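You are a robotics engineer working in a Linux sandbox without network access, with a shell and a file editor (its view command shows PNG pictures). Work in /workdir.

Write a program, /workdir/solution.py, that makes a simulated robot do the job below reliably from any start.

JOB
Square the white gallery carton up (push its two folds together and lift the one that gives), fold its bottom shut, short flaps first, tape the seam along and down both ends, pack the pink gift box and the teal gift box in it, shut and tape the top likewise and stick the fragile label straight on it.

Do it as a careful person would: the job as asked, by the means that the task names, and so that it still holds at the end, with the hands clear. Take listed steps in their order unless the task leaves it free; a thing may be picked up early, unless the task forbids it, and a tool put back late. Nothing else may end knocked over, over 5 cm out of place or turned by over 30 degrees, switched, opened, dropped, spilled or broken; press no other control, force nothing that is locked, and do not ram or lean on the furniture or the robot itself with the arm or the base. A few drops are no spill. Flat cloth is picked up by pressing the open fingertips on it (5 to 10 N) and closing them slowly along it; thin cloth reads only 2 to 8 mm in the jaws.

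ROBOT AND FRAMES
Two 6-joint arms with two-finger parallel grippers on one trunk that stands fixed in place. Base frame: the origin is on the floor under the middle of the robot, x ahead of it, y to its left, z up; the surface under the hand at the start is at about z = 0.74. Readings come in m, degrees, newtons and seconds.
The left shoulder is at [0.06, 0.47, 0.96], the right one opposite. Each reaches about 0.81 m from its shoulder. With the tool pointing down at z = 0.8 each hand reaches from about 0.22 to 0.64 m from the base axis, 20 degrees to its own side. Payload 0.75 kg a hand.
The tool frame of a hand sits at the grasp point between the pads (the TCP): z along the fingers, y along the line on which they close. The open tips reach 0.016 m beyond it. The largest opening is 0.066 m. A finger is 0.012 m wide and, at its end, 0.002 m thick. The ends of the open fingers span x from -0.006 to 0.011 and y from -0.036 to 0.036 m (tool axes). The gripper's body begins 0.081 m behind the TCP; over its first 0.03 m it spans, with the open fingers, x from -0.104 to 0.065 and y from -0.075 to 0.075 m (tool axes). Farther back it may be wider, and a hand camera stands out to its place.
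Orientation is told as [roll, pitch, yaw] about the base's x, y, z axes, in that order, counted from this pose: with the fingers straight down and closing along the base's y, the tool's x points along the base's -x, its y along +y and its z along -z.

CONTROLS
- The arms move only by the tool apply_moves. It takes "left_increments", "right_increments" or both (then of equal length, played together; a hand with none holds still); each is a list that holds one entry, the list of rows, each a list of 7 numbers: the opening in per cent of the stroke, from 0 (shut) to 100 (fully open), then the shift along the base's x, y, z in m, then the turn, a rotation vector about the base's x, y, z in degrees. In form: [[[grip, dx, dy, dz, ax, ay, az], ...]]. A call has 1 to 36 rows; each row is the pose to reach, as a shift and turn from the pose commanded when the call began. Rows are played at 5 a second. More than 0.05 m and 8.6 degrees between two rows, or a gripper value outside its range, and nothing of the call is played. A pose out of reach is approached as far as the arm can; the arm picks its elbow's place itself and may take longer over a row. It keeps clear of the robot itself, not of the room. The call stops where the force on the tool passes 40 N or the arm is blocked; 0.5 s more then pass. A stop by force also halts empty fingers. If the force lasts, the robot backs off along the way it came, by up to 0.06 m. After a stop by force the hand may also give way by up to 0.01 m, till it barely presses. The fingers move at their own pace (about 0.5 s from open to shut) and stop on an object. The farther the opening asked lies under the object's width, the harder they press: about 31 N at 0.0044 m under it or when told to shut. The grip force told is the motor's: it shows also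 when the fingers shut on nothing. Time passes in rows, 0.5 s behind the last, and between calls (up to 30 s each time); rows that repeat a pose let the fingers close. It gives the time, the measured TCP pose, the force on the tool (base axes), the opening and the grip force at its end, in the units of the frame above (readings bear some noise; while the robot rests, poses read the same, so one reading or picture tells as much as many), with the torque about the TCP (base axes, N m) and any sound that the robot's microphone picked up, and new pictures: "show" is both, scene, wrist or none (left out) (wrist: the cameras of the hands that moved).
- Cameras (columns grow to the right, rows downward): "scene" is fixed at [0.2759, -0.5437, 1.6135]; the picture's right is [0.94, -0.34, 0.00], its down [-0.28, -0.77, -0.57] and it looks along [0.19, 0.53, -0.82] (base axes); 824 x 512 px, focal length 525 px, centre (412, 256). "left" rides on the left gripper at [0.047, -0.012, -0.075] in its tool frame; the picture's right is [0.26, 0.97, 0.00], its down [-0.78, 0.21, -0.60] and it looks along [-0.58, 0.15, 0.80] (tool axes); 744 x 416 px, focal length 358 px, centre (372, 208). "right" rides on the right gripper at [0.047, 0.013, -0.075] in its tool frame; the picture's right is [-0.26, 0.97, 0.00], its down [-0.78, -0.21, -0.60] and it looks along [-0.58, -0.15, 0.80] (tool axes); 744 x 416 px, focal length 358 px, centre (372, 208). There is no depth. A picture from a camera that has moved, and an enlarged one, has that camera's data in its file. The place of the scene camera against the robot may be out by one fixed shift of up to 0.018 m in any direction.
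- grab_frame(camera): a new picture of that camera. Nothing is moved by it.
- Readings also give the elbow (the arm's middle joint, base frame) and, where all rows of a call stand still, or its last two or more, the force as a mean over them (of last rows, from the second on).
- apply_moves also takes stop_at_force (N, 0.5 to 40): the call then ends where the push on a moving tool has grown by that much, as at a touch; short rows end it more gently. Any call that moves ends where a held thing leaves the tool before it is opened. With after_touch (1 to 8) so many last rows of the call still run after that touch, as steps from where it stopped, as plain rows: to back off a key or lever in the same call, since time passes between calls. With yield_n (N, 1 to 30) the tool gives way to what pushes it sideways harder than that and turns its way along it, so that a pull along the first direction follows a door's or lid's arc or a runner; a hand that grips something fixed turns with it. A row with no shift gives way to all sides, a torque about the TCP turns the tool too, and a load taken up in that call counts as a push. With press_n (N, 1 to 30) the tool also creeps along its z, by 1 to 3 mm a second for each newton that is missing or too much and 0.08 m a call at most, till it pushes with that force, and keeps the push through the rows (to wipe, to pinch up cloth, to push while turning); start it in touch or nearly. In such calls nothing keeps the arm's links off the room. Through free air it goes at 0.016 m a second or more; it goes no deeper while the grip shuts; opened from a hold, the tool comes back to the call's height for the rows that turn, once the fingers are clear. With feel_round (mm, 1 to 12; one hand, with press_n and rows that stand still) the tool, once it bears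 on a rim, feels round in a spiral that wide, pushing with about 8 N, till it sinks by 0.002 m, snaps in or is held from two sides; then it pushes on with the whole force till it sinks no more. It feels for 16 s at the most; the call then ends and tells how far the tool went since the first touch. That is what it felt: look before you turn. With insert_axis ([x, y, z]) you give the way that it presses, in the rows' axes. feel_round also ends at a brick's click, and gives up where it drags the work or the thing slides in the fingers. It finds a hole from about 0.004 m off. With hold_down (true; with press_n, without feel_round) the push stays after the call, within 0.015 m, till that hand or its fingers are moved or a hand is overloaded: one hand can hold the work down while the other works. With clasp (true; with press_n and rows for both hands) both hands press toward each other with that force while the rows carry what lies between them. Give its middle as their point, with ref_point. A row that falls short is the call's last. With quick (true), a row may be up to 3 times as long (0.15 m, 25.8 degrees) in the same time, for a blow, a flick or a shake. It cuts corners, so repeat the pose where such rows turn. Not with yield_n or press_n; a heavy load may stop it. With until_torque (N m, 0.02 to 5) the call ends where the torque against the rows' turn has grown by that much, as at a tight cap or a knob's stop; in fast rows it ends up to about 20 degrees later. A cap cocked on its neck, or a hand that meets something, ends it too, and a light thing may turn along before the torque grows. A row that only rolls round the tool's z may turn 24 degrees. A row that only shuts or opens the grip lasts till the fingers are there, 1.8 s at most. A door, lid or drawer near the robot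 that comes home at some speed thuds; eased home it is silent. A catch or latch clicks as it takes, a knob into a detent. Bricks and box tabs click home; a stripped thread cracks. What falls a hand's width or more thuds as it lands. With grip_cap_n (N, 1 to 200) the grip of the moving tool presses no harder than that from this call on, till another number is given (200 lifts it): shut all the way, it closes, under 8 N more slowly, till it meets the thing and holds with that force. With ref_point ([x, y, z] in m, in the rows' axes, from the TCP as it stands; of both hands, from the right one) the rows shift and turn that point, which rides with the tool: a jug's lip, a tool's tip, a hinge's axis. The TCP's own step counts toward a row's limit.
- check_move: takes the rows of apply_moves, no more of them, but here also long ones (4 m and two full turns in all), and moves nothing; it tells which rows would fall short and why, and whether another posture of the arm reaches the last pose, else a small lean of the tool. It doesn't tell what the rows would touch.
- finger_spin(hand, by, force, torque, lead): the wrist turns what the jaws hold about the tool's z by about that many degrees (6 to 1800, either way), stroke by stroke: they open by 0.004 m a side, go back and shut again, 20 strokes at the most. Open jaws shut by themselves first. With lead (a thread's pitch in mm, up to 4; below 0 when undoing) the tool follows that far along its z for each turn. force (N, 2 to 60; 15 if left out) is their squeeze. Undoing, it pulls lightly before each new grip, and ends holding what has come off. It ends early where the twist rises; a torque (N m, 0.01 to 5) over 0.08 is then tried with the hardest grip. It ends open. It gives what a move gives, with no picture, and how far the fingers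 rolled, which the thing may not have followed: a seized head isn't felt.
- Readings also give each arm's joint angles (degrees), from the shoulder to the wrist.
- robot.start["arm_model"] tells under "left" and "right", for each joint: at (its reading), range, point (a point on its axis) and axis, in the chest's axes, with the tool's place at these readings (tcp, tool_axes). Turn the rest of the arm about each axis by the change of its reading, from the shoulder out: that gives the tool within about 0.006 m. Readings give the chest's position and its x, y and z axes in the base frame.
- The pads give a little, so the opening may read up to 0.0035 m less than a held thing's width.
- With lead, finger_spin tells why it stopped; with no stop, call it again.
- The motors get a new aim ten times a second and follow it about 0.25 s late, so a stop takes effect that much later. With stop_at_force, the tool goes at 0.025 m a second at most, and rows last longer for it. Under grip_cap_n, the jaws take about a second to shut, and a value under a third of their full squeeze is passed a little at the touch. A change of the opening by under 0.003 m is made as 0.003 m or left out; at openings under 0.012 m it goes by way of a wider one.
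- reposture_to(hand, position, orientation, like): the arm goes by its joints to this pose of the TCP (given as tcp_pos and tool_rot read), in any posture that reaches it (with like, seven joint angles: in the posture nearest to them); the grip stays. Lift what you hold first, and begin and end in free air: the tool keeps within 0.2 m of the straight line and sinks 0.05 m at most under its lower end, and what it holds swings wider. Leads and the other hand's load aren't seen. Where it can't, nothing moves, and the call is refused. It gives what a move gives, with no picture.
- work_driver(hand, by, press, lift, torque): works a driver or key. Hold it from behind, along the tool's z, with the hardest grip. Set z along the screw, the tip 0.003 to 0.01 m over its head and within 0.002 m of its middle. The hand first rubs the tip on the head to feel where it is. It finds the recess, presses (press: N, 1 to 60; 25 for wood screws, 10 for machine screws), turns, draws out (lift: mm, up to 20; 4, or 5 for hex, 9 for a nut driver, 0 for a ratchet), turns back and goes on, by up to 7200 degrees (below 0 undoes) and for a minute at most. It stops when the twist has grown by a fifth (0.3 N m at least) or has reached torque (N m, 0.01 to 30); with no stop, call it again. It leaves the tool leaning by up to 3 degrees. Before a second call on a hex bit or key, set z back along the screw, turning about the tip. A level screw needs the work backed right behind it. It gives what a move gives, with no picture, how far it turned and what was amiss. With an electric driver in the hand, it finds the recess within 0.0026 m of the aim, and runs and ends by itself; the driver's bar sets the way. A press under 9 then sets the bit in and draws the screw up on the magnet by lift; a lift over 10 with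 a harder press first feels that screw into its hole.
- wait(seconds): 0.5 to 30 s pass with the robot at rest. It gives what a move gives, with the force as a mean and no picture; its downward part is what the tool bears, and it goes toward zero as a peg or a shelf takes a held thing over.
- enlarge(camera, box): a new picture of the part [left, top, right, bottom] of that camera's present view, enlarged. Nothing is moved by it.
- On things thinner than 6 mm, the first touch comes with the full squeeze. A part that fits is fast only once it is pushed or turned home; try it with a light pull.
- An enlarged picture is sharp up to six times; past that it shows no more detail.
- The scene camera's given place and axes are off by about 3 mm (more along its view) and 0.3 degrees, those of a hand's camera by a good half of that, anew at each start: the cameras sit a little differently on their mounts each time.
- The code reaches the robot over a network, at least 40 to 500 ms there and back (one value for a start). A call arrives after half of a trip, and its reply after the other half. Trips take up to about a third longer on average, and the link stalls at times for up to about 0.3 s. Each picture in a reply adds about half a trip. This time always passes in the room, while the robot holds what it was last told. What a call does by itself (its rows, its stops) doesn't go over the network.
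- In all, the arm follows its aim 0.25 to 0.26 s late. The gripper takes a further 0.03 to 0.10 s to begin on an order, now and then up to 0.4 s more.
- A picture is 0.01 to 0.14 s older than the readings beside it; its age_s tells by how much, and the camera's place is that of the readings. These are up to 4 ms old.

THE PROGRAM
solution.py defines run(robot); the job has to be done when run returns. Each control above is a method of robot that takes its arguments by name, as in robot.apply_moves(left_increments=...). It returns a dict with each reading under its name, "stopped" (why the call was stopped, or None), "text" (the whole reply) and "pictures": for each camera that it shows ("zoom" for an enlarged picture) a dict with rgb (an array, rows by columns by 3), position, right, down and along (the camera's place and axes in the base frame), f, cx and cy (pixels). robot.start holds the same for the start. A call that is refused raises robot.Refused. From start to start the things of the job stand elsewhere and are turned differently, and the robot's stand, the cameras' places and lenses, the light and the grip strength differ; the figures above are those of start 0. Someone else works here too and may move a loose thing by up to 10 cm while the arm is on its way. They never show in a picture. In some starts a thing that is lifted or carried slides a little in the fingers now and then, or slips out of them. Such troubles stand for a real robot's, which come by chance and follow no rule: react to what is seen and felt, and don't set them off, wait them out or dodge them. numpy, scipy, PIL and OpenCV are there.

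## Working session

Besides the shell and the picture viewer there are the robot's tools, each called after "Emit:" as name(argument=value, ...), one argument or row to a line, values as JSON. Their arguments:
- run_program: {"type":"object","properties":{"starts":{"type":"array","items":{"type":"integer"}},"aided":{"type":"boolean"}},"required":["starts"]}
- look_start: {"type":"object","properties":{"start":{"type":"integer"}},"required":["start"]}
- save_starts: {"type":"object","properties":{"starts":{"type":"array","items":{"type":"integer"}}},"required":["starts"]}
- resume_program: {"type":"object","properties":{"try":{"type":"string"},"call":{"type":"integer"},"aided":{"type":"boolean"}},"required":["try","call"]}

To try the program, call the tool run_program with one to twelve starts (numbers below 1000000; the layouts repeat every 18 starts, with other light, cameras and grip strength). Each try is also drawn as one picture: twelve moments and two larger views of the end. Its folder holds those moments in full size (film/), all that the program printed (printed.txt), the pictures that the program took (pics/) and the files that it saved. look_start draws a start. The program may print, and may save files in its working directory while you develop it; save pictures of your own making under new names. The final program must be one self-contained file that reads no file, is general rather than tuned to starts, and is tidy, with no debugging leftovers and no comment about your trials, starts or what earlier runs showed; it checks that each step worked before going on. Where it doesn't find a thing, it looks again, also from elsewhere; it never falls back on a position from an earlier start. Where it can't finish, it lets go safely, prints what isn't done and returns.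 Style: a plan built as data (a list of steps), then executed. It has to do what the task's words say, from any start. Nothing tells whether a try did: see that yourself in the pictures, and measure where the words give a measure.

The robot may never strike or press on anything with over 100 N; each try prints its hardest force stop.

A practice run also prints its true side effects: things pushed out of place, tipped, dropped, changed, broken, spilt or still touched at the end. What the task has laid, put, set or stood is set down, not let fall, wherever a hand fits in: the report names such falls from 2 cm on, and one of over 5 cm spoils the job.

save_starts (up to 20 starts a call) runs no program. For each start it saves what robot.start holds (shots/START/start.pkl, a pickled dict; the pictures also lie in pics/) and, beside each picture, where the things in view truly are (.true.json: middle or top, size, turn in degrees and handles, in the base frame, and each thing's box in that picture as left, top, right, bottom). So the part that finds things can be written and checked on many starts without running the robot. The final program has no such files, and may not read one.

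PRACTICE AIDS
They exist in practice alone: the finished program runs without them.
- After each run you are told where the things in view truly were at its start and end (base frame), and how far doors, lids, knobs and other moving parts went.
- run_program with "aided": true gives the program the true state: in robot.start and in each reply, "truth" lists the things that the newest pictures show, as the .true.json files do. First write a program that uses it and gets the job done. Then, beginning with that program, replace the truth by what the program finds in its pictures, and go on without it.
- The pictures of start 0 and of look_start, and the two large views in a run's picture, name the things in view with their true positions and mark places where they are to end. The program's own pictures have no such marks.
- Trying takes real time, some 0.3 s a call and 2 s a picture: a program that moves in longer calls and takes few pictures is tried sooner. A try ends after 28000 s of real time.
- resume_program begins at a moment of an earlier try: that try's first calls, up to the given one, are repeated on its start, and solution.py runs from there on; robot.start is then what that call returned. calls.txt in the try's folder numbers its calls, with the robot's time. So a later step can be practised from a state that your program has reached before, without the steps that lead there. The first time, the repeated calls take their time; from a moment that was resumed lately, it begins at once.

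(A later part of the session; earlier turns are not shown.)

View /workdir/pics/m.png

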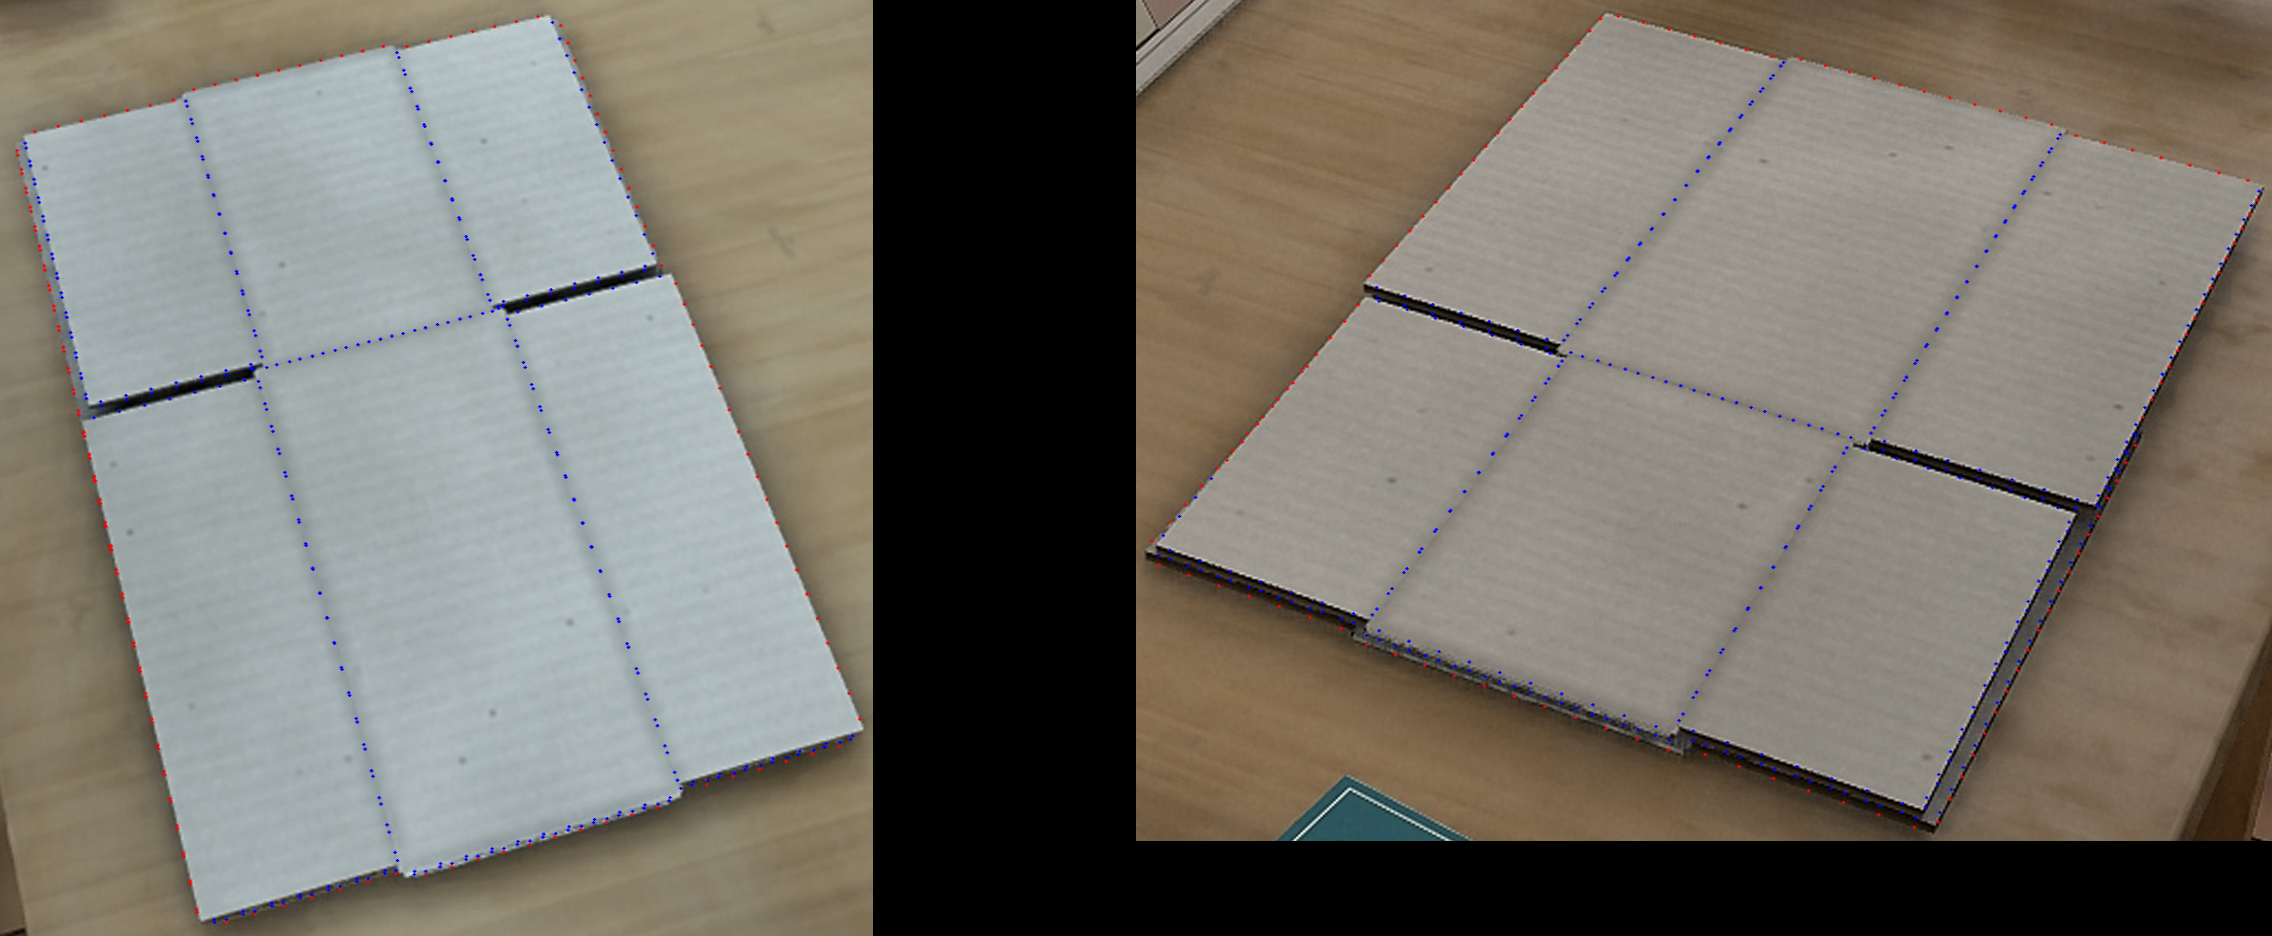

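```bash
cd /workdir; ls; wc -l src/*.py dev/*.py dev/old/*.py; cat src/a_geom.py src/b_arm.py src/c_view.py src/d_rig.py
```

```text
__pycache__
dev
pics
runs
shots
solution.py
src
start0
   133 src/a_geom.py
   110 src/b_arm.py
    67 src/c_view.py
   182 src/d_rig.py
   166 src/e_space.py
    64 src/f_mover.py
   107 src/g_things.py
   120 src/h_sight.py
   166 src/i_eyes.py
    63 dev/cal1.py
    29 dev/cal2.py
    21 dev/cal3.py
    59 dev/dev3.py
   132 dev/devrig.py
    42 dev/dry.py
    12 dev/grid.py
    37 dev/kin.py
    40 dev/lib.py
    15 dev/mont.py
    19 dev/ov.py
   138 dev/rig.py
     7 dev/t.py
    16 dev/x1.py
    14 dev/old/a1.py
    24 dev/old/a2.py
    23 dev/old/c1.py
    10 dev/old/c2.py
   132 dev/old/devrig_v2.py
    24 dev/old/e1.py
    25 dev/old/e10.py
    25 dev/old/e11.py
    28 dev/old/e12.py
    12 dev/old/e13.py
    31 dev/old/e14.py
    12 dev/old/e15.py
    24 dev/old/e16.py
    18 dev/old/e17.py
    20 dev/old/e18.py
    21 dev/old/e19.py
    18 dev/old/e2.py
    12 dev/old/e20.py
    18 dev/old/e21.py
    13 dev/old/e22.py
    22 dev/old/e23.py
    14 dev/old/e24.py
    14 dev/old/e25.py
    18 dev/old/e26.py
    30 dev/old/e27.py
    18 dev/old/e28.py
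    28 dev/old/e29.py
    18 dev/old/e3.py
    23 dev/old/e30.py
    14 dev/old/e31.py
    14 dev/old/e32.py
    16 dev/old/e33.py
    42 dev/old/e34.py
    16 dev/old/e35.py
    16 dev/old/e36.py
    34 dev/old/e37.py
    30 dev/old/e38.py
    16 dev/old/e39.py
     9 dev/old/e4.py
    33 dev/old/e40.py
    36 dev/old/e41.py
    46 dev/old/e42.py
    50 dev/old/e43.py
    50 dev/old/e44.py
    14 dev/old/e45.py
    12 dev/old/e46.py
    22 dev/old/e5.py
    21 dev/old/e6.py
    20 dev/old/e7.py
    18 dev/old/e8.py
    22 dev/old/e9.py
    40 dev/old/f1.py
    12 dev/old/f2.py
    14 dev/old/f3.py
    24 dev/old/f4.py
    19 dev/old/f5.py
  3094 total
import copy
import re
from functools import cached_property

import cv2
import numpy as np
from scipy.ndimage import map_coordinates
from scipy.optimize import least_squares
from scipy.spatial.transform import Rotation

# ---------------------------------------------------------------- geometry

X, Y, Z = np.eye(3)
DOWN = np.diag([-1.0, 1.0, -1.0])    # tool axes with the fingers straight down


class Trouble(Exception):
    """A step could not be done or did not work."""


def vec(*values):
    return np.array(values, float)


def unit(v):
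    v = np.asarray(v, float)
    return v / np.linalg.norm(v, axis=-1, keepdims=True)


def about(axis, degrees):
    """Rotation matrices about a coordinate axis, for one angle or many."""
    a = np.radians(degrees)
    m = np.zeros(np.shape(a) + (3, 3))
    i, j = (axis + 1) % 3, (axis + 2) % 3
    m[..., axis, axis] = 1
    m[..., i, i] = m[..., j, j] = np.cos(a)
    m[..., j, i] = np.sin(a)
    m[..., i, j] = -np.sin(a)
    return m


def rx(degrees):
    return about(0, degrees)


def ry(degrees):
    return about(1, degrees)


def rz(degrees):
    return about(2, degrees)


def spin(rotvec):
    return Rotation.from_rotvec(rotvec, degrees=True).as_matrix()


def rotvec(matrix):
    return Rotation.from_matrix(matrix).as_rotvec(degrees=True)


def angle_between(a, b):
    return np.linalg.norm(rotvec(b @ a.T))


def blend(a, b, t):
    return spin(t * rotvec(b @ a.T)) @ a


def wrap(degrees, period=360):
    return (degrees + period / 2) % period - period / 2


def cosd(degrees):
    return np.cos(np.radians(degrees))


def sind(degrees):
    return np.sin(np.radians(degrees))


def heading(v):
    return np.degrees(np.arctan2(v[1], v[0]))


def aimed(yaw, pitch=0.0, roll=0.0):
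    """Tool axes with the fingers raised by pitch from straight down toward yaw."""
    return rz(yaw) @ ry(-pitch) @ DOWN @ rz(roll)


def tool_axes(along, closing):
    """Tool axes from the way the fingers point and the line on which they close."""
    z = unit(along)
    y = unit(closing - z * np.dot(closing, z))
    return np.column_stack([np.cross(y, z), y, z])


class Frame:
    """A place and axes; calling it maps its own coordinates to the parent's."""

    def __init__(self, p, R=np.eye(3)):
        self.p, self.R = np.array(p, float), np.array(R, float)

    def __call__(self, *point):
        return self.p + np.asarray(point[0] if len(point) == 1 else point, float) @ self.R.T

    def __matmul__(self, other):
        return Frame(self(other.p), self.R @ other.R)

    def __add__(self, shift):
        return Frame(self.p + shift, self.R)

    def __sub__(self, shift):
        return Frame(self.p - shift, self.R)

    def local(self, points):
        return (np.asarray(points, float) - self.p) @ self.R

    def inverse(self):
        return Frame(-self.p @ self.R, self.R.T)

    def turned(self, R, pivot):
        return Frame(pivot + R @ (self.p - pivot), R @ self.R)

    def toward(self, other, t):
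        return Frame(self.p + (other.p - self.p) * t, blend(self.R, other.R, t))


def placed(point, R, tool_point):
    """The tool frame with axes R that has its own tool_point at point."""
    return Frame(point - R @ tool_point, R)


# -------------------------------------------------------------------- arms

HANDS = ('left', 'right')
STROKE = 0.066
JOINT_LOW = vec(-173, -102, 4, -173, -103, -173)
JOINT_HIGH = vec(173, 68, 176, 173, 124, 173)
JOINT_FRICTION = vec(0.22, 1.0, 0.5, 0.28, 0.3, 0.28)    # degrees of lag either way
JOINT_PLAY = vec(0.08, 0.08, 0.1, 0.3, 0.2, 0.4)         # misses too small to mend
JOINT_STIFFNESS = vec(2.35, 3.5, 4.5, 1.05, 1.5, 0.3)    # N m a degree
UPPER_ARM, FOREARM, HAND_LENGTH = vec(0.06, 0, 0.3), 0.3, 0.2
FLANGE = np.array([[0, 0, 1], [0, 1, 0], [-1, 0, 0.0]])
TIP = vec(0.005, 0, 0.017)    # the middle of the shut fingers' end, in tool axes


def other(hand):
    return HANDS[hand == 'left']


def fingertip(side, opening=STROKE):
    """The end of the finger on the tool's +y (side 1) or -y (side -1) side."""
    return TIP + Y * side * opening / 2


def joint_sag(q):
    return vec(0, 0.5 + 1.35 * sind(q[1] + 11.3), 0.35, 0, 0, 0)


class Arm:
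    """Kinematics of one arm, as read (nominal) and as it truly stands."""

    def __init__(self, name):
        self.name = name
        self.side = 1 if name == 'left' else -1
        self.shoulder = vec(0.06, 0.47 * self.side, 0.96)
        self.errors = np.zeros(15)    # joint offsets, shoulder shift (mm), camera shift (mm) and turn

    def chain(self, q):
        """Elbow, wrist, TCP and tool axes for one row of joint angles or many."""
        q, s = np.asarray(q, float), -self.side
        R = rz(s * q[..., 0]) @ ry(q[..., 1])
        elbow = self.shoulder + R @ UPPER_ARM
        R = R @ ry(q[..., 2] - 90)
        wrist = elbow + FOREARM * R[..., 0]
        R = R @ rx(s * q[..., 3]) @ ry(q[..., 4]) @ rx(s * q[..., 5]) @ FLANGE
        return elbow, wrist, wrist + HAND_LENGTH * R[..., 2], R

    def nominal(self, q):
        return Frame(*self.chain(q)[2:])

    def pose(self, q, errors=None):
        e = self.errors if errors is None else errors
        return self.nominal(q + e[:6]) + e[6:9] / 1000

    def give(self, q, point):
        """How far each joint yields, in degrees, to a newton along each axis at this point of the tool."""
        levers = [self.pose(q + 0.01 * joint)(point) - self.pose(q)(point) for joint in np.eye(6)]
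        return np.array(levers) / np.radians(0.01) / JOINT_STIFFNESS[:, None]

    def solve_nominal(self, p, R):
        """Joint angles for one tool pose or many; NaN where it is too far."""
        s = -self.side
        w = p - HAND_LENGTH * R[..., 2] - self.shoulder
        a, b, d = np.linalg.norm(UPPER_ARM), FOREARM, np.linalg.norm(w, axis=-1)
        bend = np.degrees(np.arctan2(UPPER_ARM[0], UPPER_ARM[2]))
        with np.errstate(invalid='ignore'):
            at_shoulder = np.degrees(np.arccos((a * a + d * d - b * b) / (2 * a * d)))
            at_elbow = np.degrees(np.arccos((a * a + b * b - d * d) / (2 * a * b)))
        waist = np.degrees(np.arctan2(w[..., 1], w[..., 0]))
        lean = np.degrees(np.arctan2(np.hypot(w[..., 0], w[..., 1]), w[..., 2])) - at_shoulder - bend
        elbow = 180 - at_elbow + bend
        M = np.swapaxes(rz(waist) @ ry(lean + elbow - 90), -1, -2) @ R @ FLANGE.T
        return np.stack([s * waist, lean, elbow,
                         s * np.degrees(np.arctan2(M[..., 1, 0], -M[..., 2, 0])),
                         np.degrees(np.arccos(np.clip(M[..., 0, 0], -1, 1))),
                         s * np.degrees(np.arctan2(M[..., 0, 1], M[..., 0, 2]))], -1)

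    def solve(self, frames):
        """Joint readings along a path of true tool frames, for both postures of the wrist.
        Where the wrist passes through its straight posture, its joints go on evenly."""
        p, R = np.array([f.p for f in frames]), np.array([f.R for f in frames])
        q = self.solve_nominal(p - self.errors[6:9] / 1000, R)
        rows = np.arange(len(q))
        bent = rows[~(q[:, 4] < 7) | (rows == 0) | (rows == rows[-1])]
        crossed = (np.abs(wrap(np.diff(q[bent, 3], prepend=q[0, 3]))) > 100) & (q[bent, 4] < 25)
        one = np.where(np.cumsum(crossed)[:, None] % 2, flipped(q[bent]), q[bent])
        both = np.array([one, flipped(one)]) - self.errors[:6]
        both = both[:, :1] + np.cumsum(wrap(np.diff(both, axis=1, prepend=both[:, :1])), axis=1)
        return np.array([[np.interp(rows, bent, joint) for joint in path.T] for path in both]).transpose(0, 2, 1)

    def follow(self, frames, start):
        """Joint readings along a path that begins at start; raises Trouble if the arm cannot follow it."""
        q = min(self.solve(frames), key=lambda q: np.abs(wrap(q[0] - start)).sum())
        q = q - 360 * np.round((q[0] - start) / 360)
        bad = ~(leeway(q) >= -1)
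        if bad.any():
            i = int(np.argmax(bad))
            raise Trouble(f'the {self.name} hand cannot reach {frames[i].p.round(3)} (joints {q[i].round()})')
        return q


def flipped(q):
    """The other posture of the wrist for the same tool pose."""
    return wrap(q * vec(1, 1, 1, 1, -1, 1) + vec(0, 0, 0, 180, 0, 180))


def leeway(q):
    """Degrees left to the nearest joint limit."""
    return np.minimum(q - JOINT_LOW, JOINT_HIGH - q).min(-1)


# ----------------------------------------------------------------- cameras

CAMERA_PLACE = {'left': vec(0.047, -0.012, -0.075), 'right': vec(0.047, 0.013, -0.075)}


def ramp(x, zero, one):
    return np.clip((x - zero) / (one - zero), 0, 1)


# How well a tint (light, warm, green) agrees with each colour, from 0 to 1.
COLOURS = {
    'white': lambda light, warm, green: ramp(abs(warm), 0.28, 0.1) * ramp(abs(green), 0.14, 0.08) * ramp(light, -1.3, -0.9),
    'pink': lambda light, warm, green: ramp(green, -0.06, -0.14) * ramp(warm, 0.85, 0.65) * ramp(light, -1.7, -1.3),
    'teal': lambda light, warm, green: ramp(green - warm, 0.16, 0.3) * ramp(light, -1.7, -1.3),
    'red': lambda light, warm, green: ramp(green, -0.1, -0.25) * ramp(warm, 0.25, 0.5),
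}


class View:
    """A picture, with the camera's place as told and as it truly is."""

    def __init__(self, picture, arm=None, q=None):
        self.rgb = np.asarray(picture['rgb'])[..., :3]
        self.f, self.centre = picture['f'], vec(picture['cx'], picture['cy']) - 0.5
        axes = np.column_stack([picture['right'], picture['down'], picture['along']])
        self.told = Frame(picture['position'], Rotation.from_matrix(axes).as_matrix())
        self.arm, self.q, self.frame = arm, q, self.told
        self.blockers = None    # boxes that stand in the way
        self.cast = np.zeros(3)

    def camera(self, errors):
        """The camera's true frame, given the errors of its arm or, for the scene camera, its own."""
        if self.arm is None:
            return Frame(self.told.p + errors[:3] / 1000, spin(errors[3:]) @ self.told.R)
        mount = self.arm.nominal(self.q).inverse() @ self.told
        return self.arm.pose(self.q, errors) @ Frame(mount.p + errors[9:12] / 1000, spin(errors[12:]) @ mount.R)

    def project(self, points, frame=None):
        d = (frame or self.frame).local(points)
        return self.centre + self.f * d[..., :2] / np.maximum(d[..., 2:], 1e-3)

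    def rays(self, pixels):
        u = (np.asarray(pixels, float) - self.centre) / self.f
        return np.concatenate([u, np.ones_like(u[..., :1])], -1) @ self.frame.R.T

    def within(self, pixels):
        return ((pixels > 1) & (pixels < np.array(self.rgb.shape[1::-1]) - 2)).all(-1)

    def shows(self, points):
        return self.within(self.project(points)) & ~self.blockers.hide(self.frame.p, points)

    @cached_property
    def tints(self):
        """Per pixel: the logarithms of brightness, of red over blue and of green over both."""
        red, green, blue = cv2.split(np.log(cv2.GaussianBlur(self.rgb.astype(np.float32), (0, 0), 0.7) + 4))
        light = (red + green + blue) / 3
        return cv2.merge([light - np.percentile(light[::4, ::4], 92), red - blue, green - (red + blue) / 2])

    def tint(self, pixels):
        """The tints at a grid of pixels, without the camera's colour cast."""
        return cv2.remap(self.tints, pixels.astype(np.float32), None, cv2.INTER_LINEAR,
                         borderMode=cv2.BORDER_REPLICATE) - self.cast.astype(np.float32)

    def likeness(self, colour, pixels):
        return COLOURS[colour](*np.moveaxis(self.tint(pixels), -1, 0))


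# ------------------------------------------------------------------ motion

class Drive:
    """How far each joint's order has to lead it against sag and friction; learnt on the way."""

    def __init__(self):
        self.up, self.down = JOINT_FRICTION.copy(), -JOINT_FRICTION
        self.way = np.zeros(6)         # the way each joint last went, from -1 to 1
        self.learnt_at = np.full(6, 999.0)

    def order(self, q, way):
        return q - joint_sag(q) + (1 + way) / 2 * self.up + (1 - way) / 2 * self.down

    def learn(self, q, miss):
        miss = 0.6 * np.clip(miss, -1.5, 1.5) * (np.abs(self.way) > 0.8)
        elsewhere = np.abs(q - self.learnt_at).max() > 8
        self.up += miss * ((self.way > 0) | elsewhere)
        self.down += miss * ((self.way < 0) | elsewhere)
        middle, half = (self.up + self.down) / 2, (self.up - self.down) / 2
        half = np.clip(half, 0.4 * JOINT_FRICTION, 1.8 * JOINT_FRICTION)
        self.up, self.down, self.learnt_at = middle + half, middle - half, q


class Rig:
    """Moves the hands to true poses."""

    def __init__(self, robot):
        self.robot, self.reading = robot, dict(robot.start)
        self.arms = {h: Arm(h) for h in HANDS}
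        self.drives = {h: Drive() for h in HANDS}
        self.goal = {h: self.q(h) for h in HANDS}         # joint readings aimed at
        self.command = {h: None for h in HANDS}           # what the robot was last told
        self.opening = {h: STROKE for h in HANDS}
        self.scene_errors = np.zeros(6)

    def call(self, name, **arguments):
        try:
            reply = getattr(self.robot, name)(**arguments)
        except self.robot.Refused as refusal:
            raise Trouble(f'{name} was refused: {refusal}')
        self.reading.update(reply)
        return reply

    def read_pose(self, h):
        R = Rotation.from_euler('xyz', self.reading[h + '_tool_rot'], degrees=True).as_matrix()
        return Frame(self.reading[h + '_tcp_pos'], R @ DOWN)

    def q(self, h):
        """The joint readings, refined by the tool pose, which is told more finely."""
        coarse = np.delete(np.array(self.reading[h + '_joint angles'], float), 2)
        pose = self.read_pose(h)
        fine = self.arms[h].solve_nominal(pose.p, pose.R)
        return next((q for q in (fine, flipped(fine)) if np.abs(q - coarse).max() < 0.5), coarse)

    def pose(self, h):
        return self.arms[h].pose(self.q(h))

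    def aim(self, h):
        return self.arms[h].pose(self.goal[h])

    def force(self, h):
        return np.array(self.reading[h + '_ft_force'], float)

    def pressing(self, h, frame, force, point=TIP):
        """The pose to aim at so that the hand, stopped at frame, pushes with this force."""
        arm = self.arms[h]
        q = min(arm.solve([frame])[:, 0], key=lambda q: np.abs(wrap(q - self.goal[h])).sum())
        if not np.isfinite(q).all():
            raise Trouble(f'the {h} hand cannot reach {frame.p.round(3)}')
        return arm.pose(q + arm.give(q, point) @ force)

    def effort(self, h, point=TIP):
        """The force with which this point of the hand pushes, from how far the joints lag."""
        q = self.q(h)
        weight = 1 / (JOINT_FRICTION + 0.2)
        return np.linalg.lstsq(self.arms[h].give(q, point) * weight[:, None], (self.goal[h] - q) * weight)[0]

    def width(self, h):
        return self.reading[h + '_gripper_width']

    def view(self, camera, picture=None):
        picture = picture or self.call('grab_frame', camera=camera)['pictures'][camera]
        view = View(picture) if camera == 'scene' else View(picture, self.arms[camera], self.q(camera))
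        view.frame = view.camera(self.scene_errors if camera == 'scene' else self.arms[camera].errors)
        return view

    def repose(self, h, q):
        """Goes to joint angles by an absolute order, after which the command is known exactly."""
        pose = self.arms[h].nominal(q)
        rpy = Rotation.from_matrix(pose.R @ DOWN).as_euler('xyz', degrees=True)
        self.call('reposture_to', hand=h, position=pose.p.tolist(), orientation=rpy.tolist(),
                  like=np.insert(q, 2, 0).tolist())
        self.command[h], self.goal[h], self.drives[h].way = pose, self.q(h), np.zeros(6)

    def orders(self, tracks):
        """Rows of {hand: (ordered pose, opening, joint angles, way)}, each short enough to be played."""
        last = {h: (self.command[h], self.opening[h], self.goal[h], self.drives[h].way) for h in tracks}
        rows = []
        for i in range(len(next(iter(tracks.values()))[0])):
            row = {}
            for h, (joints, openings) in tracks.items():
                step, way = joints[i] - last[h][2], last[h][3]
                way = way + (np.sign(step) - way) * (1 - np.exp(-(step / 0.03) ** 2))
                row[h] = self.arms[h].nominal(self.drives[h].order(joints[i], way)), openings[i], joints[i], way
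            n = 1 + int(max(max(np.linalg.norm(row[h][0].p - last[h][0].p) / 0.049,
                                angle_between(row[h][0].R, last[h][0].R) / 8.4) for h in row))
            rows += [{h: (last[h][0].toward(row[h][0], k / n), *row[h][1:]) for h in row} for k in range(1, n + 1)]
            last = row
        return rows

    def play(self, tracks, hold=0, **options):
        """Plays {hand: (rows of joint angles, openings)}; returns the reason of a stop, or None."""
        rows = self.orders(tracks)
        rows += rows[-1:] * hold
        for part in np.array_split(np.array(rows), -(-len(rows) // 36)):
            increments = {h + '_increments': [[[float(np.clip(100 * row[h][1] / STROKE, 0, 100)),
                                                *(row[h][0].p - self.command[h].p).tolist(),
                                                *rotvec(row[h][0].R @ self.command[h].R.T).tolist()] for row in part]]
                          for h in tracks}
            stopped = self.call('apply_moves', **increments, **options)['stopped']
            if stopped:
                found = re.search(r'row (\d+)', stopped)
                last = part[min(int(found.group(1)), len(part)) - 1] if found else part[0]
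                for h in tracks:
                    self.opening[h], self.goal[h], self.drives[h].way = last[h][1], self.q(h), np.zeros(6)
                    self.command[h] = self.arms[h].nominal(self.goal[h] - joint_sag(self.goal[h]))
                return stopped
            for h in tracks:
                self.command[h], self.opening[h], self.goal[h], self.drives[h].way = part[-1][h]
        return None

    def move(self, step=0.03, turn=5.5, hold=0, options=None, **paths):
        """Moves one hand or both along straight pieces. A waypoint is a Frame,
        an opening, or both as a pair; the hands reach their n-th waypoints together."""
        paths = {h: w if isinstance(w, list) else [w] for h, w in paths.items()}
        now = {h: (self.aim(h), self.opening[h]) for h in paths}
        frames, openings = {h: [now[h][0]] for h in paths}, {h: [] for h in paths}
        for i in range(max(map(len, paths.values()))):
            then = {}
            for h, path in paths.items():
                w = path[min(i, len(path) - 1)]
                then[h] = w if isinstance(w, tuple) else (w, now[h][1]) if isinstance(w, Frame) else (now[h][0], w)
            n = max(1, *(int(np.ceil(max(np.linalg.norm(then[h][0].p - now[h][0].p) / step,
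                                         angle_between(now[h][0].R, then[h][0].R) / turn) - 1e-6)) for h in paths))
            for h in paths:
                for t in np.arange(1, n + 1) / n:
                    frames[h].append(now[h][0].toward(then[h][0], t))
                    openings[h].append(now[h][1] + (then[h][1] - now[h][1]) * t)
            now = then
        tracks = {h: (self.arms[h].follow(frames[h], self.goal[h])[1:], openings[h]) for h in paths}
        return self.play(tracks, hold, **(options or {}))

    def sweep(self, h, corners, opening=None):
        """Follows straight pieces in joint space."""
        arm, rows, q = self.arms[h], [], self.goal[h]
        for corner in corners:
            line = q + (corner - q) * np.linspace(0, 1, 41)[:, None]
            _, _, p, R = arm.chain(line)
            cost = np.max([np.linalg.norm(np.diff(p, axis=0), axis=1) / 0.034,
                           np.linalg.norm(rotvec(R[1:] @ R[:-1].transpose(0, 2, 1)), axis=1) / 6.0,
                           np.abs(np.diff(line, axis=0)).max(1) / 8.0], axis=0) + 1e-9
            total = np.r_[0, np.cumsum(cost)]
            n = int(np.ceil(total[-1]))
            rows += [q + (corner - q) * np.interp(total[-1] * (k + 1) / n, total, np.linspace(0, 1, 41))
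                     for k in range(n)]
            q = corner
        return self.play({h: (rows, [self.opening[h] if opening is None else opening] * len(rows))})

    def settle(self, *hands, within=0.001, tries=3):
        """Removes what is left of the tracking error, in free air."""
        for _ in range(tries):
            tracks = {}
            for h in hands:
                q, goal = self.q(h), self.goal[h]
                if np.abs(self.aim(h)(TIP) - self.pose(h)(TIP)).max() > within:
                    self.drives[h].learn(q, goal - q)
                    tracks[h] = [goal], [self.opening[h]]
                    self.goal[h] = np.where(np.abs(goal - q) > JOINT_PLAY, q, goal)
            if not tracks:
                return
            self.play(tracks)
```

```bash
cd /workdir; cat src/e_space.py src/f_mover.py src/g_things.py
```

```text
# -------------------------------------------------------------- free space


class Boxes:
    """Oriented boxes: middles, axes and half sizes, with any leading dimensions."""

    def __init__(self, middle, axes, half):
        self.middle, self.axes, self.half = middle, axes, np.broadcast_to(half, middle.shape)

    @staticmethod
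    def spanning(*spans):
        """Boxes along the axes, each given as (x0, x1, y0, y1, z0, z1)."""
        s = np.array(spans, float).reshape(-1, 3, 2)
        return Boxes(s.mean(2), np.tile(np.eye(3), (len(s), 1, 1)), np.abs(s[..., 1] - s[..., 0]) / 2)

    @staticmethod
    def join(parts):
        return Boxes(np.concatenate([b.middle for b in parts], -2), np.concatenate([b.axes for b in parts], -3),
                     np.concatenate([b.half for b in parts], -2))

    def carried(self, p, R):
        """The boxes, moved by one pose or by many."""
        return Boxes(p[..., None, :] + self.middle @ np.swapaxes(R, -1, -2), R[..., None, :, :] @ self.axes, self.half)

    def at(self, frame):
        return self.carried(frame.p, frame.R)

    def grown(self, margin):
        return Boxes(self.middle, self.axes, self.half + margin)

    def lowest(self):
        return (self.middle[:, 2] - (np.abs(self.axes[:, 2]) * self.half).sum(1)).min()

    def edges(self, spacing):
        """Points along all but the shortest edges, and the edges' directions."""
        points, ways = [], []
        for middle, axes, half in zip(self.middle, self.axes, self.half):
            for axis in np.nonzero(half > 0.004)[0]:
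                n = int(np.ceil(2 * half[axis] / spacing - 0.01))
                signs = np.stack(np.meshgrid((2 * np.arange(n) + 1) / n - 1, (-1, 1), (-1, 1)), -1).reshape(-1, 3)
                points.append(middle + (np.roll(signs, axis, 1) * half) @ axes.T)
                ways.append(np.tile(axes[:, axis], (4 * n, 1)))
        return np.concatenate(points), np.concatenate(ways)

    def hide(self, eye, points, beyond=1.0):
        """Whether the line from the eye to each point, lengthened beyond times, meets a box."""
        start = np.einsum('kj,kji->ki', eye - self.middle, self.axes)[:, None]
        way = (points - eye) @ self.axes + 1e-12
        a, b = (-self.half[:, None] - start) / way, (self.half[:, None] - start) / way
        near, far = np.minimum(a, b).max(-1), np.maximum(a, b).min(-1)
        return ((near < far) & (far > 0) & (near < beyond)).any(0)

    def gaps(self, other, most=0.05):
        """For each of many poses of these boxes, their least separation from the others, capped."""
        shape = self.middle.shape[:1] + other.middle.shape[-2:]
        middle, half = np.broadcast_to(other.middle, shape), np.broadcast_to(other.half, shape)
        axes = np.broadcast_to(other.axes, shape + (3,))
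        offset = np.einsum('nakj,nkji->naki', self.middle[:, :, None] - middle[:, None], axes)
        rough = np.linalg.norm(np.maximum(np.abs(offset) - half[:, None], 0), axis=-1)
        n, a, k = np.nonzero(rough - np.linalg.norm(self.half, axis=-1)[..., None] < most)
        t, ha, hb = offset[n, a, k], self.half[n, a], half[n, k]
        edges = np.swapaxes(self.axes[n, a], -1, -2) @ axes[n, k]
        crossed = np.cross(edges[:, :, None], np.eye(3)).reshape(-1, 9, 3)
        length = np.linalg.norm(crossed, axis=-1, keepdims=True)
        normals = np.concatenate([edges, np.broadcast_to(np.eye(3), edges.shape),
                                  np.where(length > 1e-3, crossed / np.maximum(length, 1e-3), X)], 1)
        apart = (np.abs(normals @ t[..., None]) - np.abs(normals) @ hb[..., None]
                 - np.abs(normals @ np.swapaxes(edges, -1, -2)) @ ha[..., None]).max((1, 2))
        gaps = np.full(shape[0], float(most))
        np.minimum.at(gaps, n, apart)
        return gaps


HAND_BODY = Boxes.spanning((-0.030, 0.032, -0.076, 0.076, -0.104, -0.079),    # rail
                           (-0.114, 0.014, -0.025, 0.025, -0.143, -0.101),    # motor and depth camera
                           (0.030, 0.068, -0.033, 0.033, -0.098, -0.076),     # small camera
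                           (-0.035, 0.035, -0.035, 0.035, -0.235, -0.140))    # wrist
FINGER_SLICES = ((-0.004, 0.014, 0.008, 0.000, 0.017), (-0.009, 0.019, 0.015, -0.020, 0.000),
                 (-0.015, 0.026, 0.025, -0.045, -0.020), (-0.027, 0.032, 0.028, -0.079, -0.045))
TABLE_TOP = 0.74
TABLE = Boxes.spanning((0.17, 1.3, -1, 1, 0.6, TABLE_TOP))
TRUNK = Boxes.spanning((-0.3, 0.17, -0.62, 0.62, 0.5, 0.833))


def finger_boxes(opening, skip=0):
    """The fingers in tool axes, without their first skip slices."""
    return Boxes.spanning(*[(x0, x1, side * opening / 2, side * (opening / 2 + thick), z0, z1)
                            for x0, x1, thick, z0, z1 in FINGER_SLICES[skip:] for side in (1, -1)])


def hand_boxes(opening, skip=0):
    return Boxes.join([HAND_BODY, finger_boxes(opening, skip)])


def link_boxes(a, b, radius):
    along = unit(b - a)
    across = unit(np.cross(Z + 0.01 * X, along))
    half = np.linalg.norm(b - a, axis=-1, keepdims=True) / 2 * X + radius * vec(0.7, 1, 1)
    axes = np.stack([along, across, np.cross(along, across)], -1)
    return Boxes(((a + b) / 2)[..., None, :], axes[..., None, :, :], half[..., None, :])


def arm_boxes(arm, q, tool):
    """The arm at these joint readings, with the boxes that ride on its tool."""
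    elbow, wrist, p, R = arm.chain(q + arm.errors[:6])
    shift = arm.errors[6:9] / 1000
    return Boxes.join([tool.carried(p + shift, R), link_boxes(elbow + shift, wrist + shift, 0.038),
                       link_boxes(arm.shoulder + 0 * elbow, elbow, 0.04)])


def find_route(start, goal, gaps, margin=0.015):
    """Corners of a way in joint space along which gaps(q) stays over the margin,
    or over as much of it as the two ends have themselves."""
    ends = gaps(np.array([start, goal]))
    if ends[1] < -0.002:
        raise Trouble('there is no room for the hand')
    weight = vec(1, 1, 0.7, 0.4, 0.5, 0.3)

    def free(a, b):
        q = a + (b - a) * np.linspace(0, 1, 2 + int(np.abs((b - a) * weight).max() / 1.0))[:, None]
        need = np.minimum(*(gap - 0.001 + 0.0008 * np.abs((q - end) * weight).max(1)
                            for gap, end in zip(ends, (start, goal))))
        return (gaps(q) >= np.minimum(need, margin)).all()

    if free(start, goal):
        return [goal]
    random = np.random.default_rng(0)
    trees = [[start], [-1]], [[goal], [-1]]
    low = np.maximum(np.minimum(start, goal) - vec(35, 45, 35, 50, 45, 60), JOINT_LOW)
    high = np.minimum(np.maximum(start, goal) + vec(35, 15, 35, 50, 45, 60), JOINT_HIGH)
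    for i in range(4000):
        (nodes, parents), (others, _) = trees[i % 2], trees[1 - i % 2]
        sample = random.uniform(low, high)
        near = int(np.argmin(np.linalg.norm((np.array(nodes) - sample) * weight, axis=1)))
        reach = random.choice([4, 10, 25]) / np.linalg.norm((sample - nodes[near]) * weight)
        new = nodes[near] + (sample - nodes[near]) * min(1, reach)
        if not free(nodes[near], new):
            continue
        nodes.append(new)
        parents.append(near)
        meet = int(np.argmin(np.linalg.norm((np.array(others) - new) * weight, axis=1)))
        if free(new, others[meet]):
            break
    else:
        raise Trouble('no free way was found for the arm')
    halves = []
    for (nodes, parents), k in zip(trees, (len(nodes) - 1, meet)[::1 - 2 * (i % 2)]):
        halves.append([])
        while k >= 0:
            halves[-1].append(nodes[k])
            k = parents[k]
    way = halves[0][::-1] + halves[1]
    for _ in range(60):
        if len(way) < 3:
            break
        a, b = np.sort(random.uniform(0, len(way) - 1, 2))
        qa, qb = (way[int(s)] + (way[int(s) + 1] - way[int(s)]) * (s % 1) for s in (a, b))
        if int(a) < int(b) and free(qa, qb):
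            way = way[:int(a) + 1] + [qa, qb] + way[int(b) + 1:]
    corners, k = [], 0
    while k < len(way) - 1:
        k = next(j for j in range(len(way) - 1, k, -1) if j == k + 1 or free(way[k], way[j]))
        corners.append(way[k])
    return corners


class Mover(Rig):
    """Finds postures and ways for the hands among the things on the table."""

    def __init__(self, robot):
        super().__init__(robot)
        self.things = {}                          # name: anything with a boxes() method
        self.loads = {h: None for h in HANDS}     # boxes that ride on a tool, in its axes

    def tool(self, h, opening=None, skip=0):
        hand = hand_boxes(self.opening[h] if opening is None else opening, skip)
        return hand if self.loads[h] is None else Boxes.join([hand, self.loads[h]])

    def surroundings(self, h, ignore=()):
        parts = [TRUNK] + [thing.boxes() for name, thing in self.things.items() if name not in ignore]
        if 'table' not in ignore:
            parts.append(TABLE)
        if other(h) not in ignore:
            parts.append(arm_boxes(self.arms[other(h)], self.goal[other(h)], self.tool(other(h))))
        return Boxes.join(parts)

    def rate(self, h, frames, tool, around):
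        """The better wrist posture for a path, as (score, joints, boxes); a score under 0 rules it out."""
        best = -np.inf, None, None
        for q in self.arms[h].solve(frames):
            if not leeway(q).min() > 1:
                continue
            swing = np.abs(np.diff(q[:, 3], prepend=q[0, 3]))[np.abs(q[:, 4]) < 20].max(initial=0)
            ease = min(leeway(q).min() / 12, (np.abs(q[[0, -1], 4]).min() - 8) / 15, (q[:, 2].min() - 22) / 22,
                       (45 - swing) / 30)
            if ease < 0:
                continue
            boxes = arm_boxes(self.arms[h], q, tool)
            score = min(1, ease, boxes.gaps(around, 0.02).min() / 0.015)
            score *= 1 - np.abs(q[0] - self.goal[h]).sum() / 4000
            if score > best[0]:
                best = score, q, boxes
        return best

    def choose(self, h, path, options, opening=None, ignore=(), skip=2, keep=None):
        """Rates path(*option) for all options; gives the best as (option, joints), or the ranking's head."""
        tool, around = self.tool(h, opening, skip), self.surroundings(h, ignore)
        rated = [(self.rate(h, path(*option), tool, around), i, option) for i, option in enumerate(options)]
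        rated = [(score * (1 - 0.15 * i / len(rated)), option, q, boxes)
                 for (score, q, boxes), i, option in rated if score > 0]
        if not rated:
            raise Trouble(f'the {h} hand has no posture for {path.__name__.replace("_", " ")}')
        rated.sort(key=lambda r: -r[0])
        return rated[:keep] if keep else rated[0][1:3]

    def travel(self, h, q, opening=None, ignore=()):
        """Goes to these joint readings round whatever is in the way."""
        tool = self.tool(h, max(self.opening[h], opening or 0))
        around = self.surroundings(h, ignore)
        route = find_route(self.goal[h], q, lambda rows: arm_boxes(self.arms[h], rows, tool).gaps(around, 0.02))
        stopped = self.sweep(h, route, opening)
        if stopped:
            raise Trouble(f'the {h} arm was stopped on its way: {stopped}')

    def reach(self, h, frame, opening=None, ignore=()):
        def its_next_place():
            return [frame]
        self.travel(h, self.choose(h, its_next_place, [()], opening, ignore)[1][0], opening, ignore)


# ------------------------------------------------------------------ things

LENGTH, WIDTH, HEIGHT = 0.2, 0.14, 0.1       # the carton, between its creases
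FLAP, CARD, INSET = 0.07, 0.0035, 0.003
SHORT, LONG, SIDES = (0, 180), (90, 270), (0, 90, 180, 270)
CREASE = {0: 0.047, 90: 0.051, 180: 0.047, 270: 0.051}    # from the middle of each wall
GIFT = vec(0.125, 0.056, 0.034)
GIFT_SHAPE = Boxes.spanning((-GIFT[0] / 2, GIFT[0] / 2, -GIFT[1] / 2, GIFT[1] / 2, 0, GIFT[2]))
FEEDER_TOP = 0.075
FEEDER_SHAPE = Boxes.spanning((-0.06, 0.06, -0.059, 0.059, 0, FEEDER_TOP),
                              (-0.038, 0.038, -0.085, -0.059, FEEDER_TOP - 0.004, FEEDER_TOP))
BOARD_SHAPE = Boxes.spanning(*[(0.03 * k, 0.3, -1, 1, 0.09 * k, 0.09 * k + 0.09) for k in range(3)])
CLUTTER_SHAPE = Boxes.spanning((0.2, 1, -1, 1, 0, 0.11))    # where things may stand that are not yet found
# The tape gun, lying on its side: x toward the nose, z along the rollers.
GUN_ROLL, GUN_ROLLER, ROLLER_RADIUS = vec(0.038, 0.0085, 0), vec(0.143, -0.0515, 0), 0.012
GUN_HANDLE_Y = -0.017
GUN_SHAPE = Boxes.spanning((-0.154, -0.024, -0.028, -0.006, -0.02, 0.02), (-0.016, 0.092, -0.03, 0.047, -0.029, 0.029),
                           (0, 0.076, -0.046, 0.063, -0.029, 0.029), (0.09, 0.134, -0.055, 0, -0.029, 0.026),
                           (0.131, 0.155, -0.0635, -0.0395, -0.029, 0.026))


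class Thing:
    """A rigid thing: its frame, its shape in that frame, and its colour."""

    def __init__(self, frame, shape, colour=None):
        self.frame, self.shape, self.colour = frame, shape, colour

    def boxes(self):
        """The room that it takes."""
        return self.shape.at(self.frame)

    def body(self):
        """The part of it that has its colour."""
        return self.boxes()

    def edges(self):
        return self.body().edges(0.005)

    def at(self, frame):
        thing = copy.copy(self)
        thing.frame = frame
        return thing

    def moved(self, x, y, turn):
        return self.at(self.frame.turned(rz(turn), self.frame.p) + vec(x, y, 0))

    def on_table(self):
        return self.at(self.frame + Z * (TABLE_TOP - self.boxes().lowest()))


class Carton(Thing):
    """The carton. Its frame lies in its middle, x along the seams, z toward the flaps in work.
    A wall is named by the heading of its outer face, a flap by its wall and its end (1 upper, -1 lower).
    Skew is how far the short walls are turned from square; flap angles count inward from straight."""

    def __init__(self, frame, skew, flaps, front):
        super().__init__(frame, None, 'white')
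        self.skew, self.flaps, self.front = skew, flaps, front

    def bent(self, flaps, skew=None):
        return Carton(self.frame, self.skew if skew is None else skew, {**self.flaps, **flaps}, self.front)

    def from_other_end(self):
        """The same carton, with z toward its other flaps."""
        return Carton(Frame(self.frame.p, self.frame.R @ rx(180)), -self.skew,
                      {(-side % 360, -end): angle for (side, end), angle in self.flaps.items()}, -self.front % 360)

    def facing(self, way):
        """The same carton, with x the way along its seams that is nearer to this one."""
        if self.frame.R[:, 0] @ way >= 0:
            return self
        return Carton(Frame(self.frame.p, self.frame.R @ rz(180)), self.skew,
                      {((side + 180) % 360, end): angle for (side, end), angle in self.flaps.items()},
                      (self.front + 180) % 360)

    def wall(self, side):
        """A wall's frame: x out of its face, z toward the upper flaps."""
        if side in SHORT:
            R, middle = rz(side + self.skew), rz(side) @ X * LENGTH / 2
        else:
            R, middle = rz(side), rz(side + self.skew) @ X * WIDTH / 2
        return self.frame @ Frame(middle + R @ X * CARD / 2, R)

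    def flap(self, side, end=1, angle=None):
        """A flap's frame: x out of its face, z from its crease to its edge."""
        angle = self.flaps[side, end] if angle is None else angle
        return self.wall(side) @ Frame(Z * end * CREASE[side], rx(90 - 90 * end) @ ry(-angle))

    def boxes(self):
        parts = []
        for side in SIDES:
            half = (WIDTH if side in SHORT else LENGTH) / 2
            wall = Boxes.spanning((-CARD / 2, CARD / 2, -half, half, -CREASE[side], CREASE[side]))
            flap = Boxes.spanning((-CARD / 2, CARD / 2, INSET - half, half - INSET, 0, FLAP))
            parts += [wall.at(self.wall(side))] + [flap.at(self.flap(side, end)) for end in (1, -1)]
        return Boxes.join(parts)

    def edges(self):
        return self.boxes().edges(0.01)


def flat_carton(x, y):
    """The carton as it comes: on its front wall, with its bottom flaps toward the robot."""
    flaps = {(side, end): 0.0 for side in SIDES for end in (1, -1)}
    return Carton(Frame(vec(x, y, 0), np.column_stack([Y, -Z, -X])), -88.0, flaps, 90).on_table()
```

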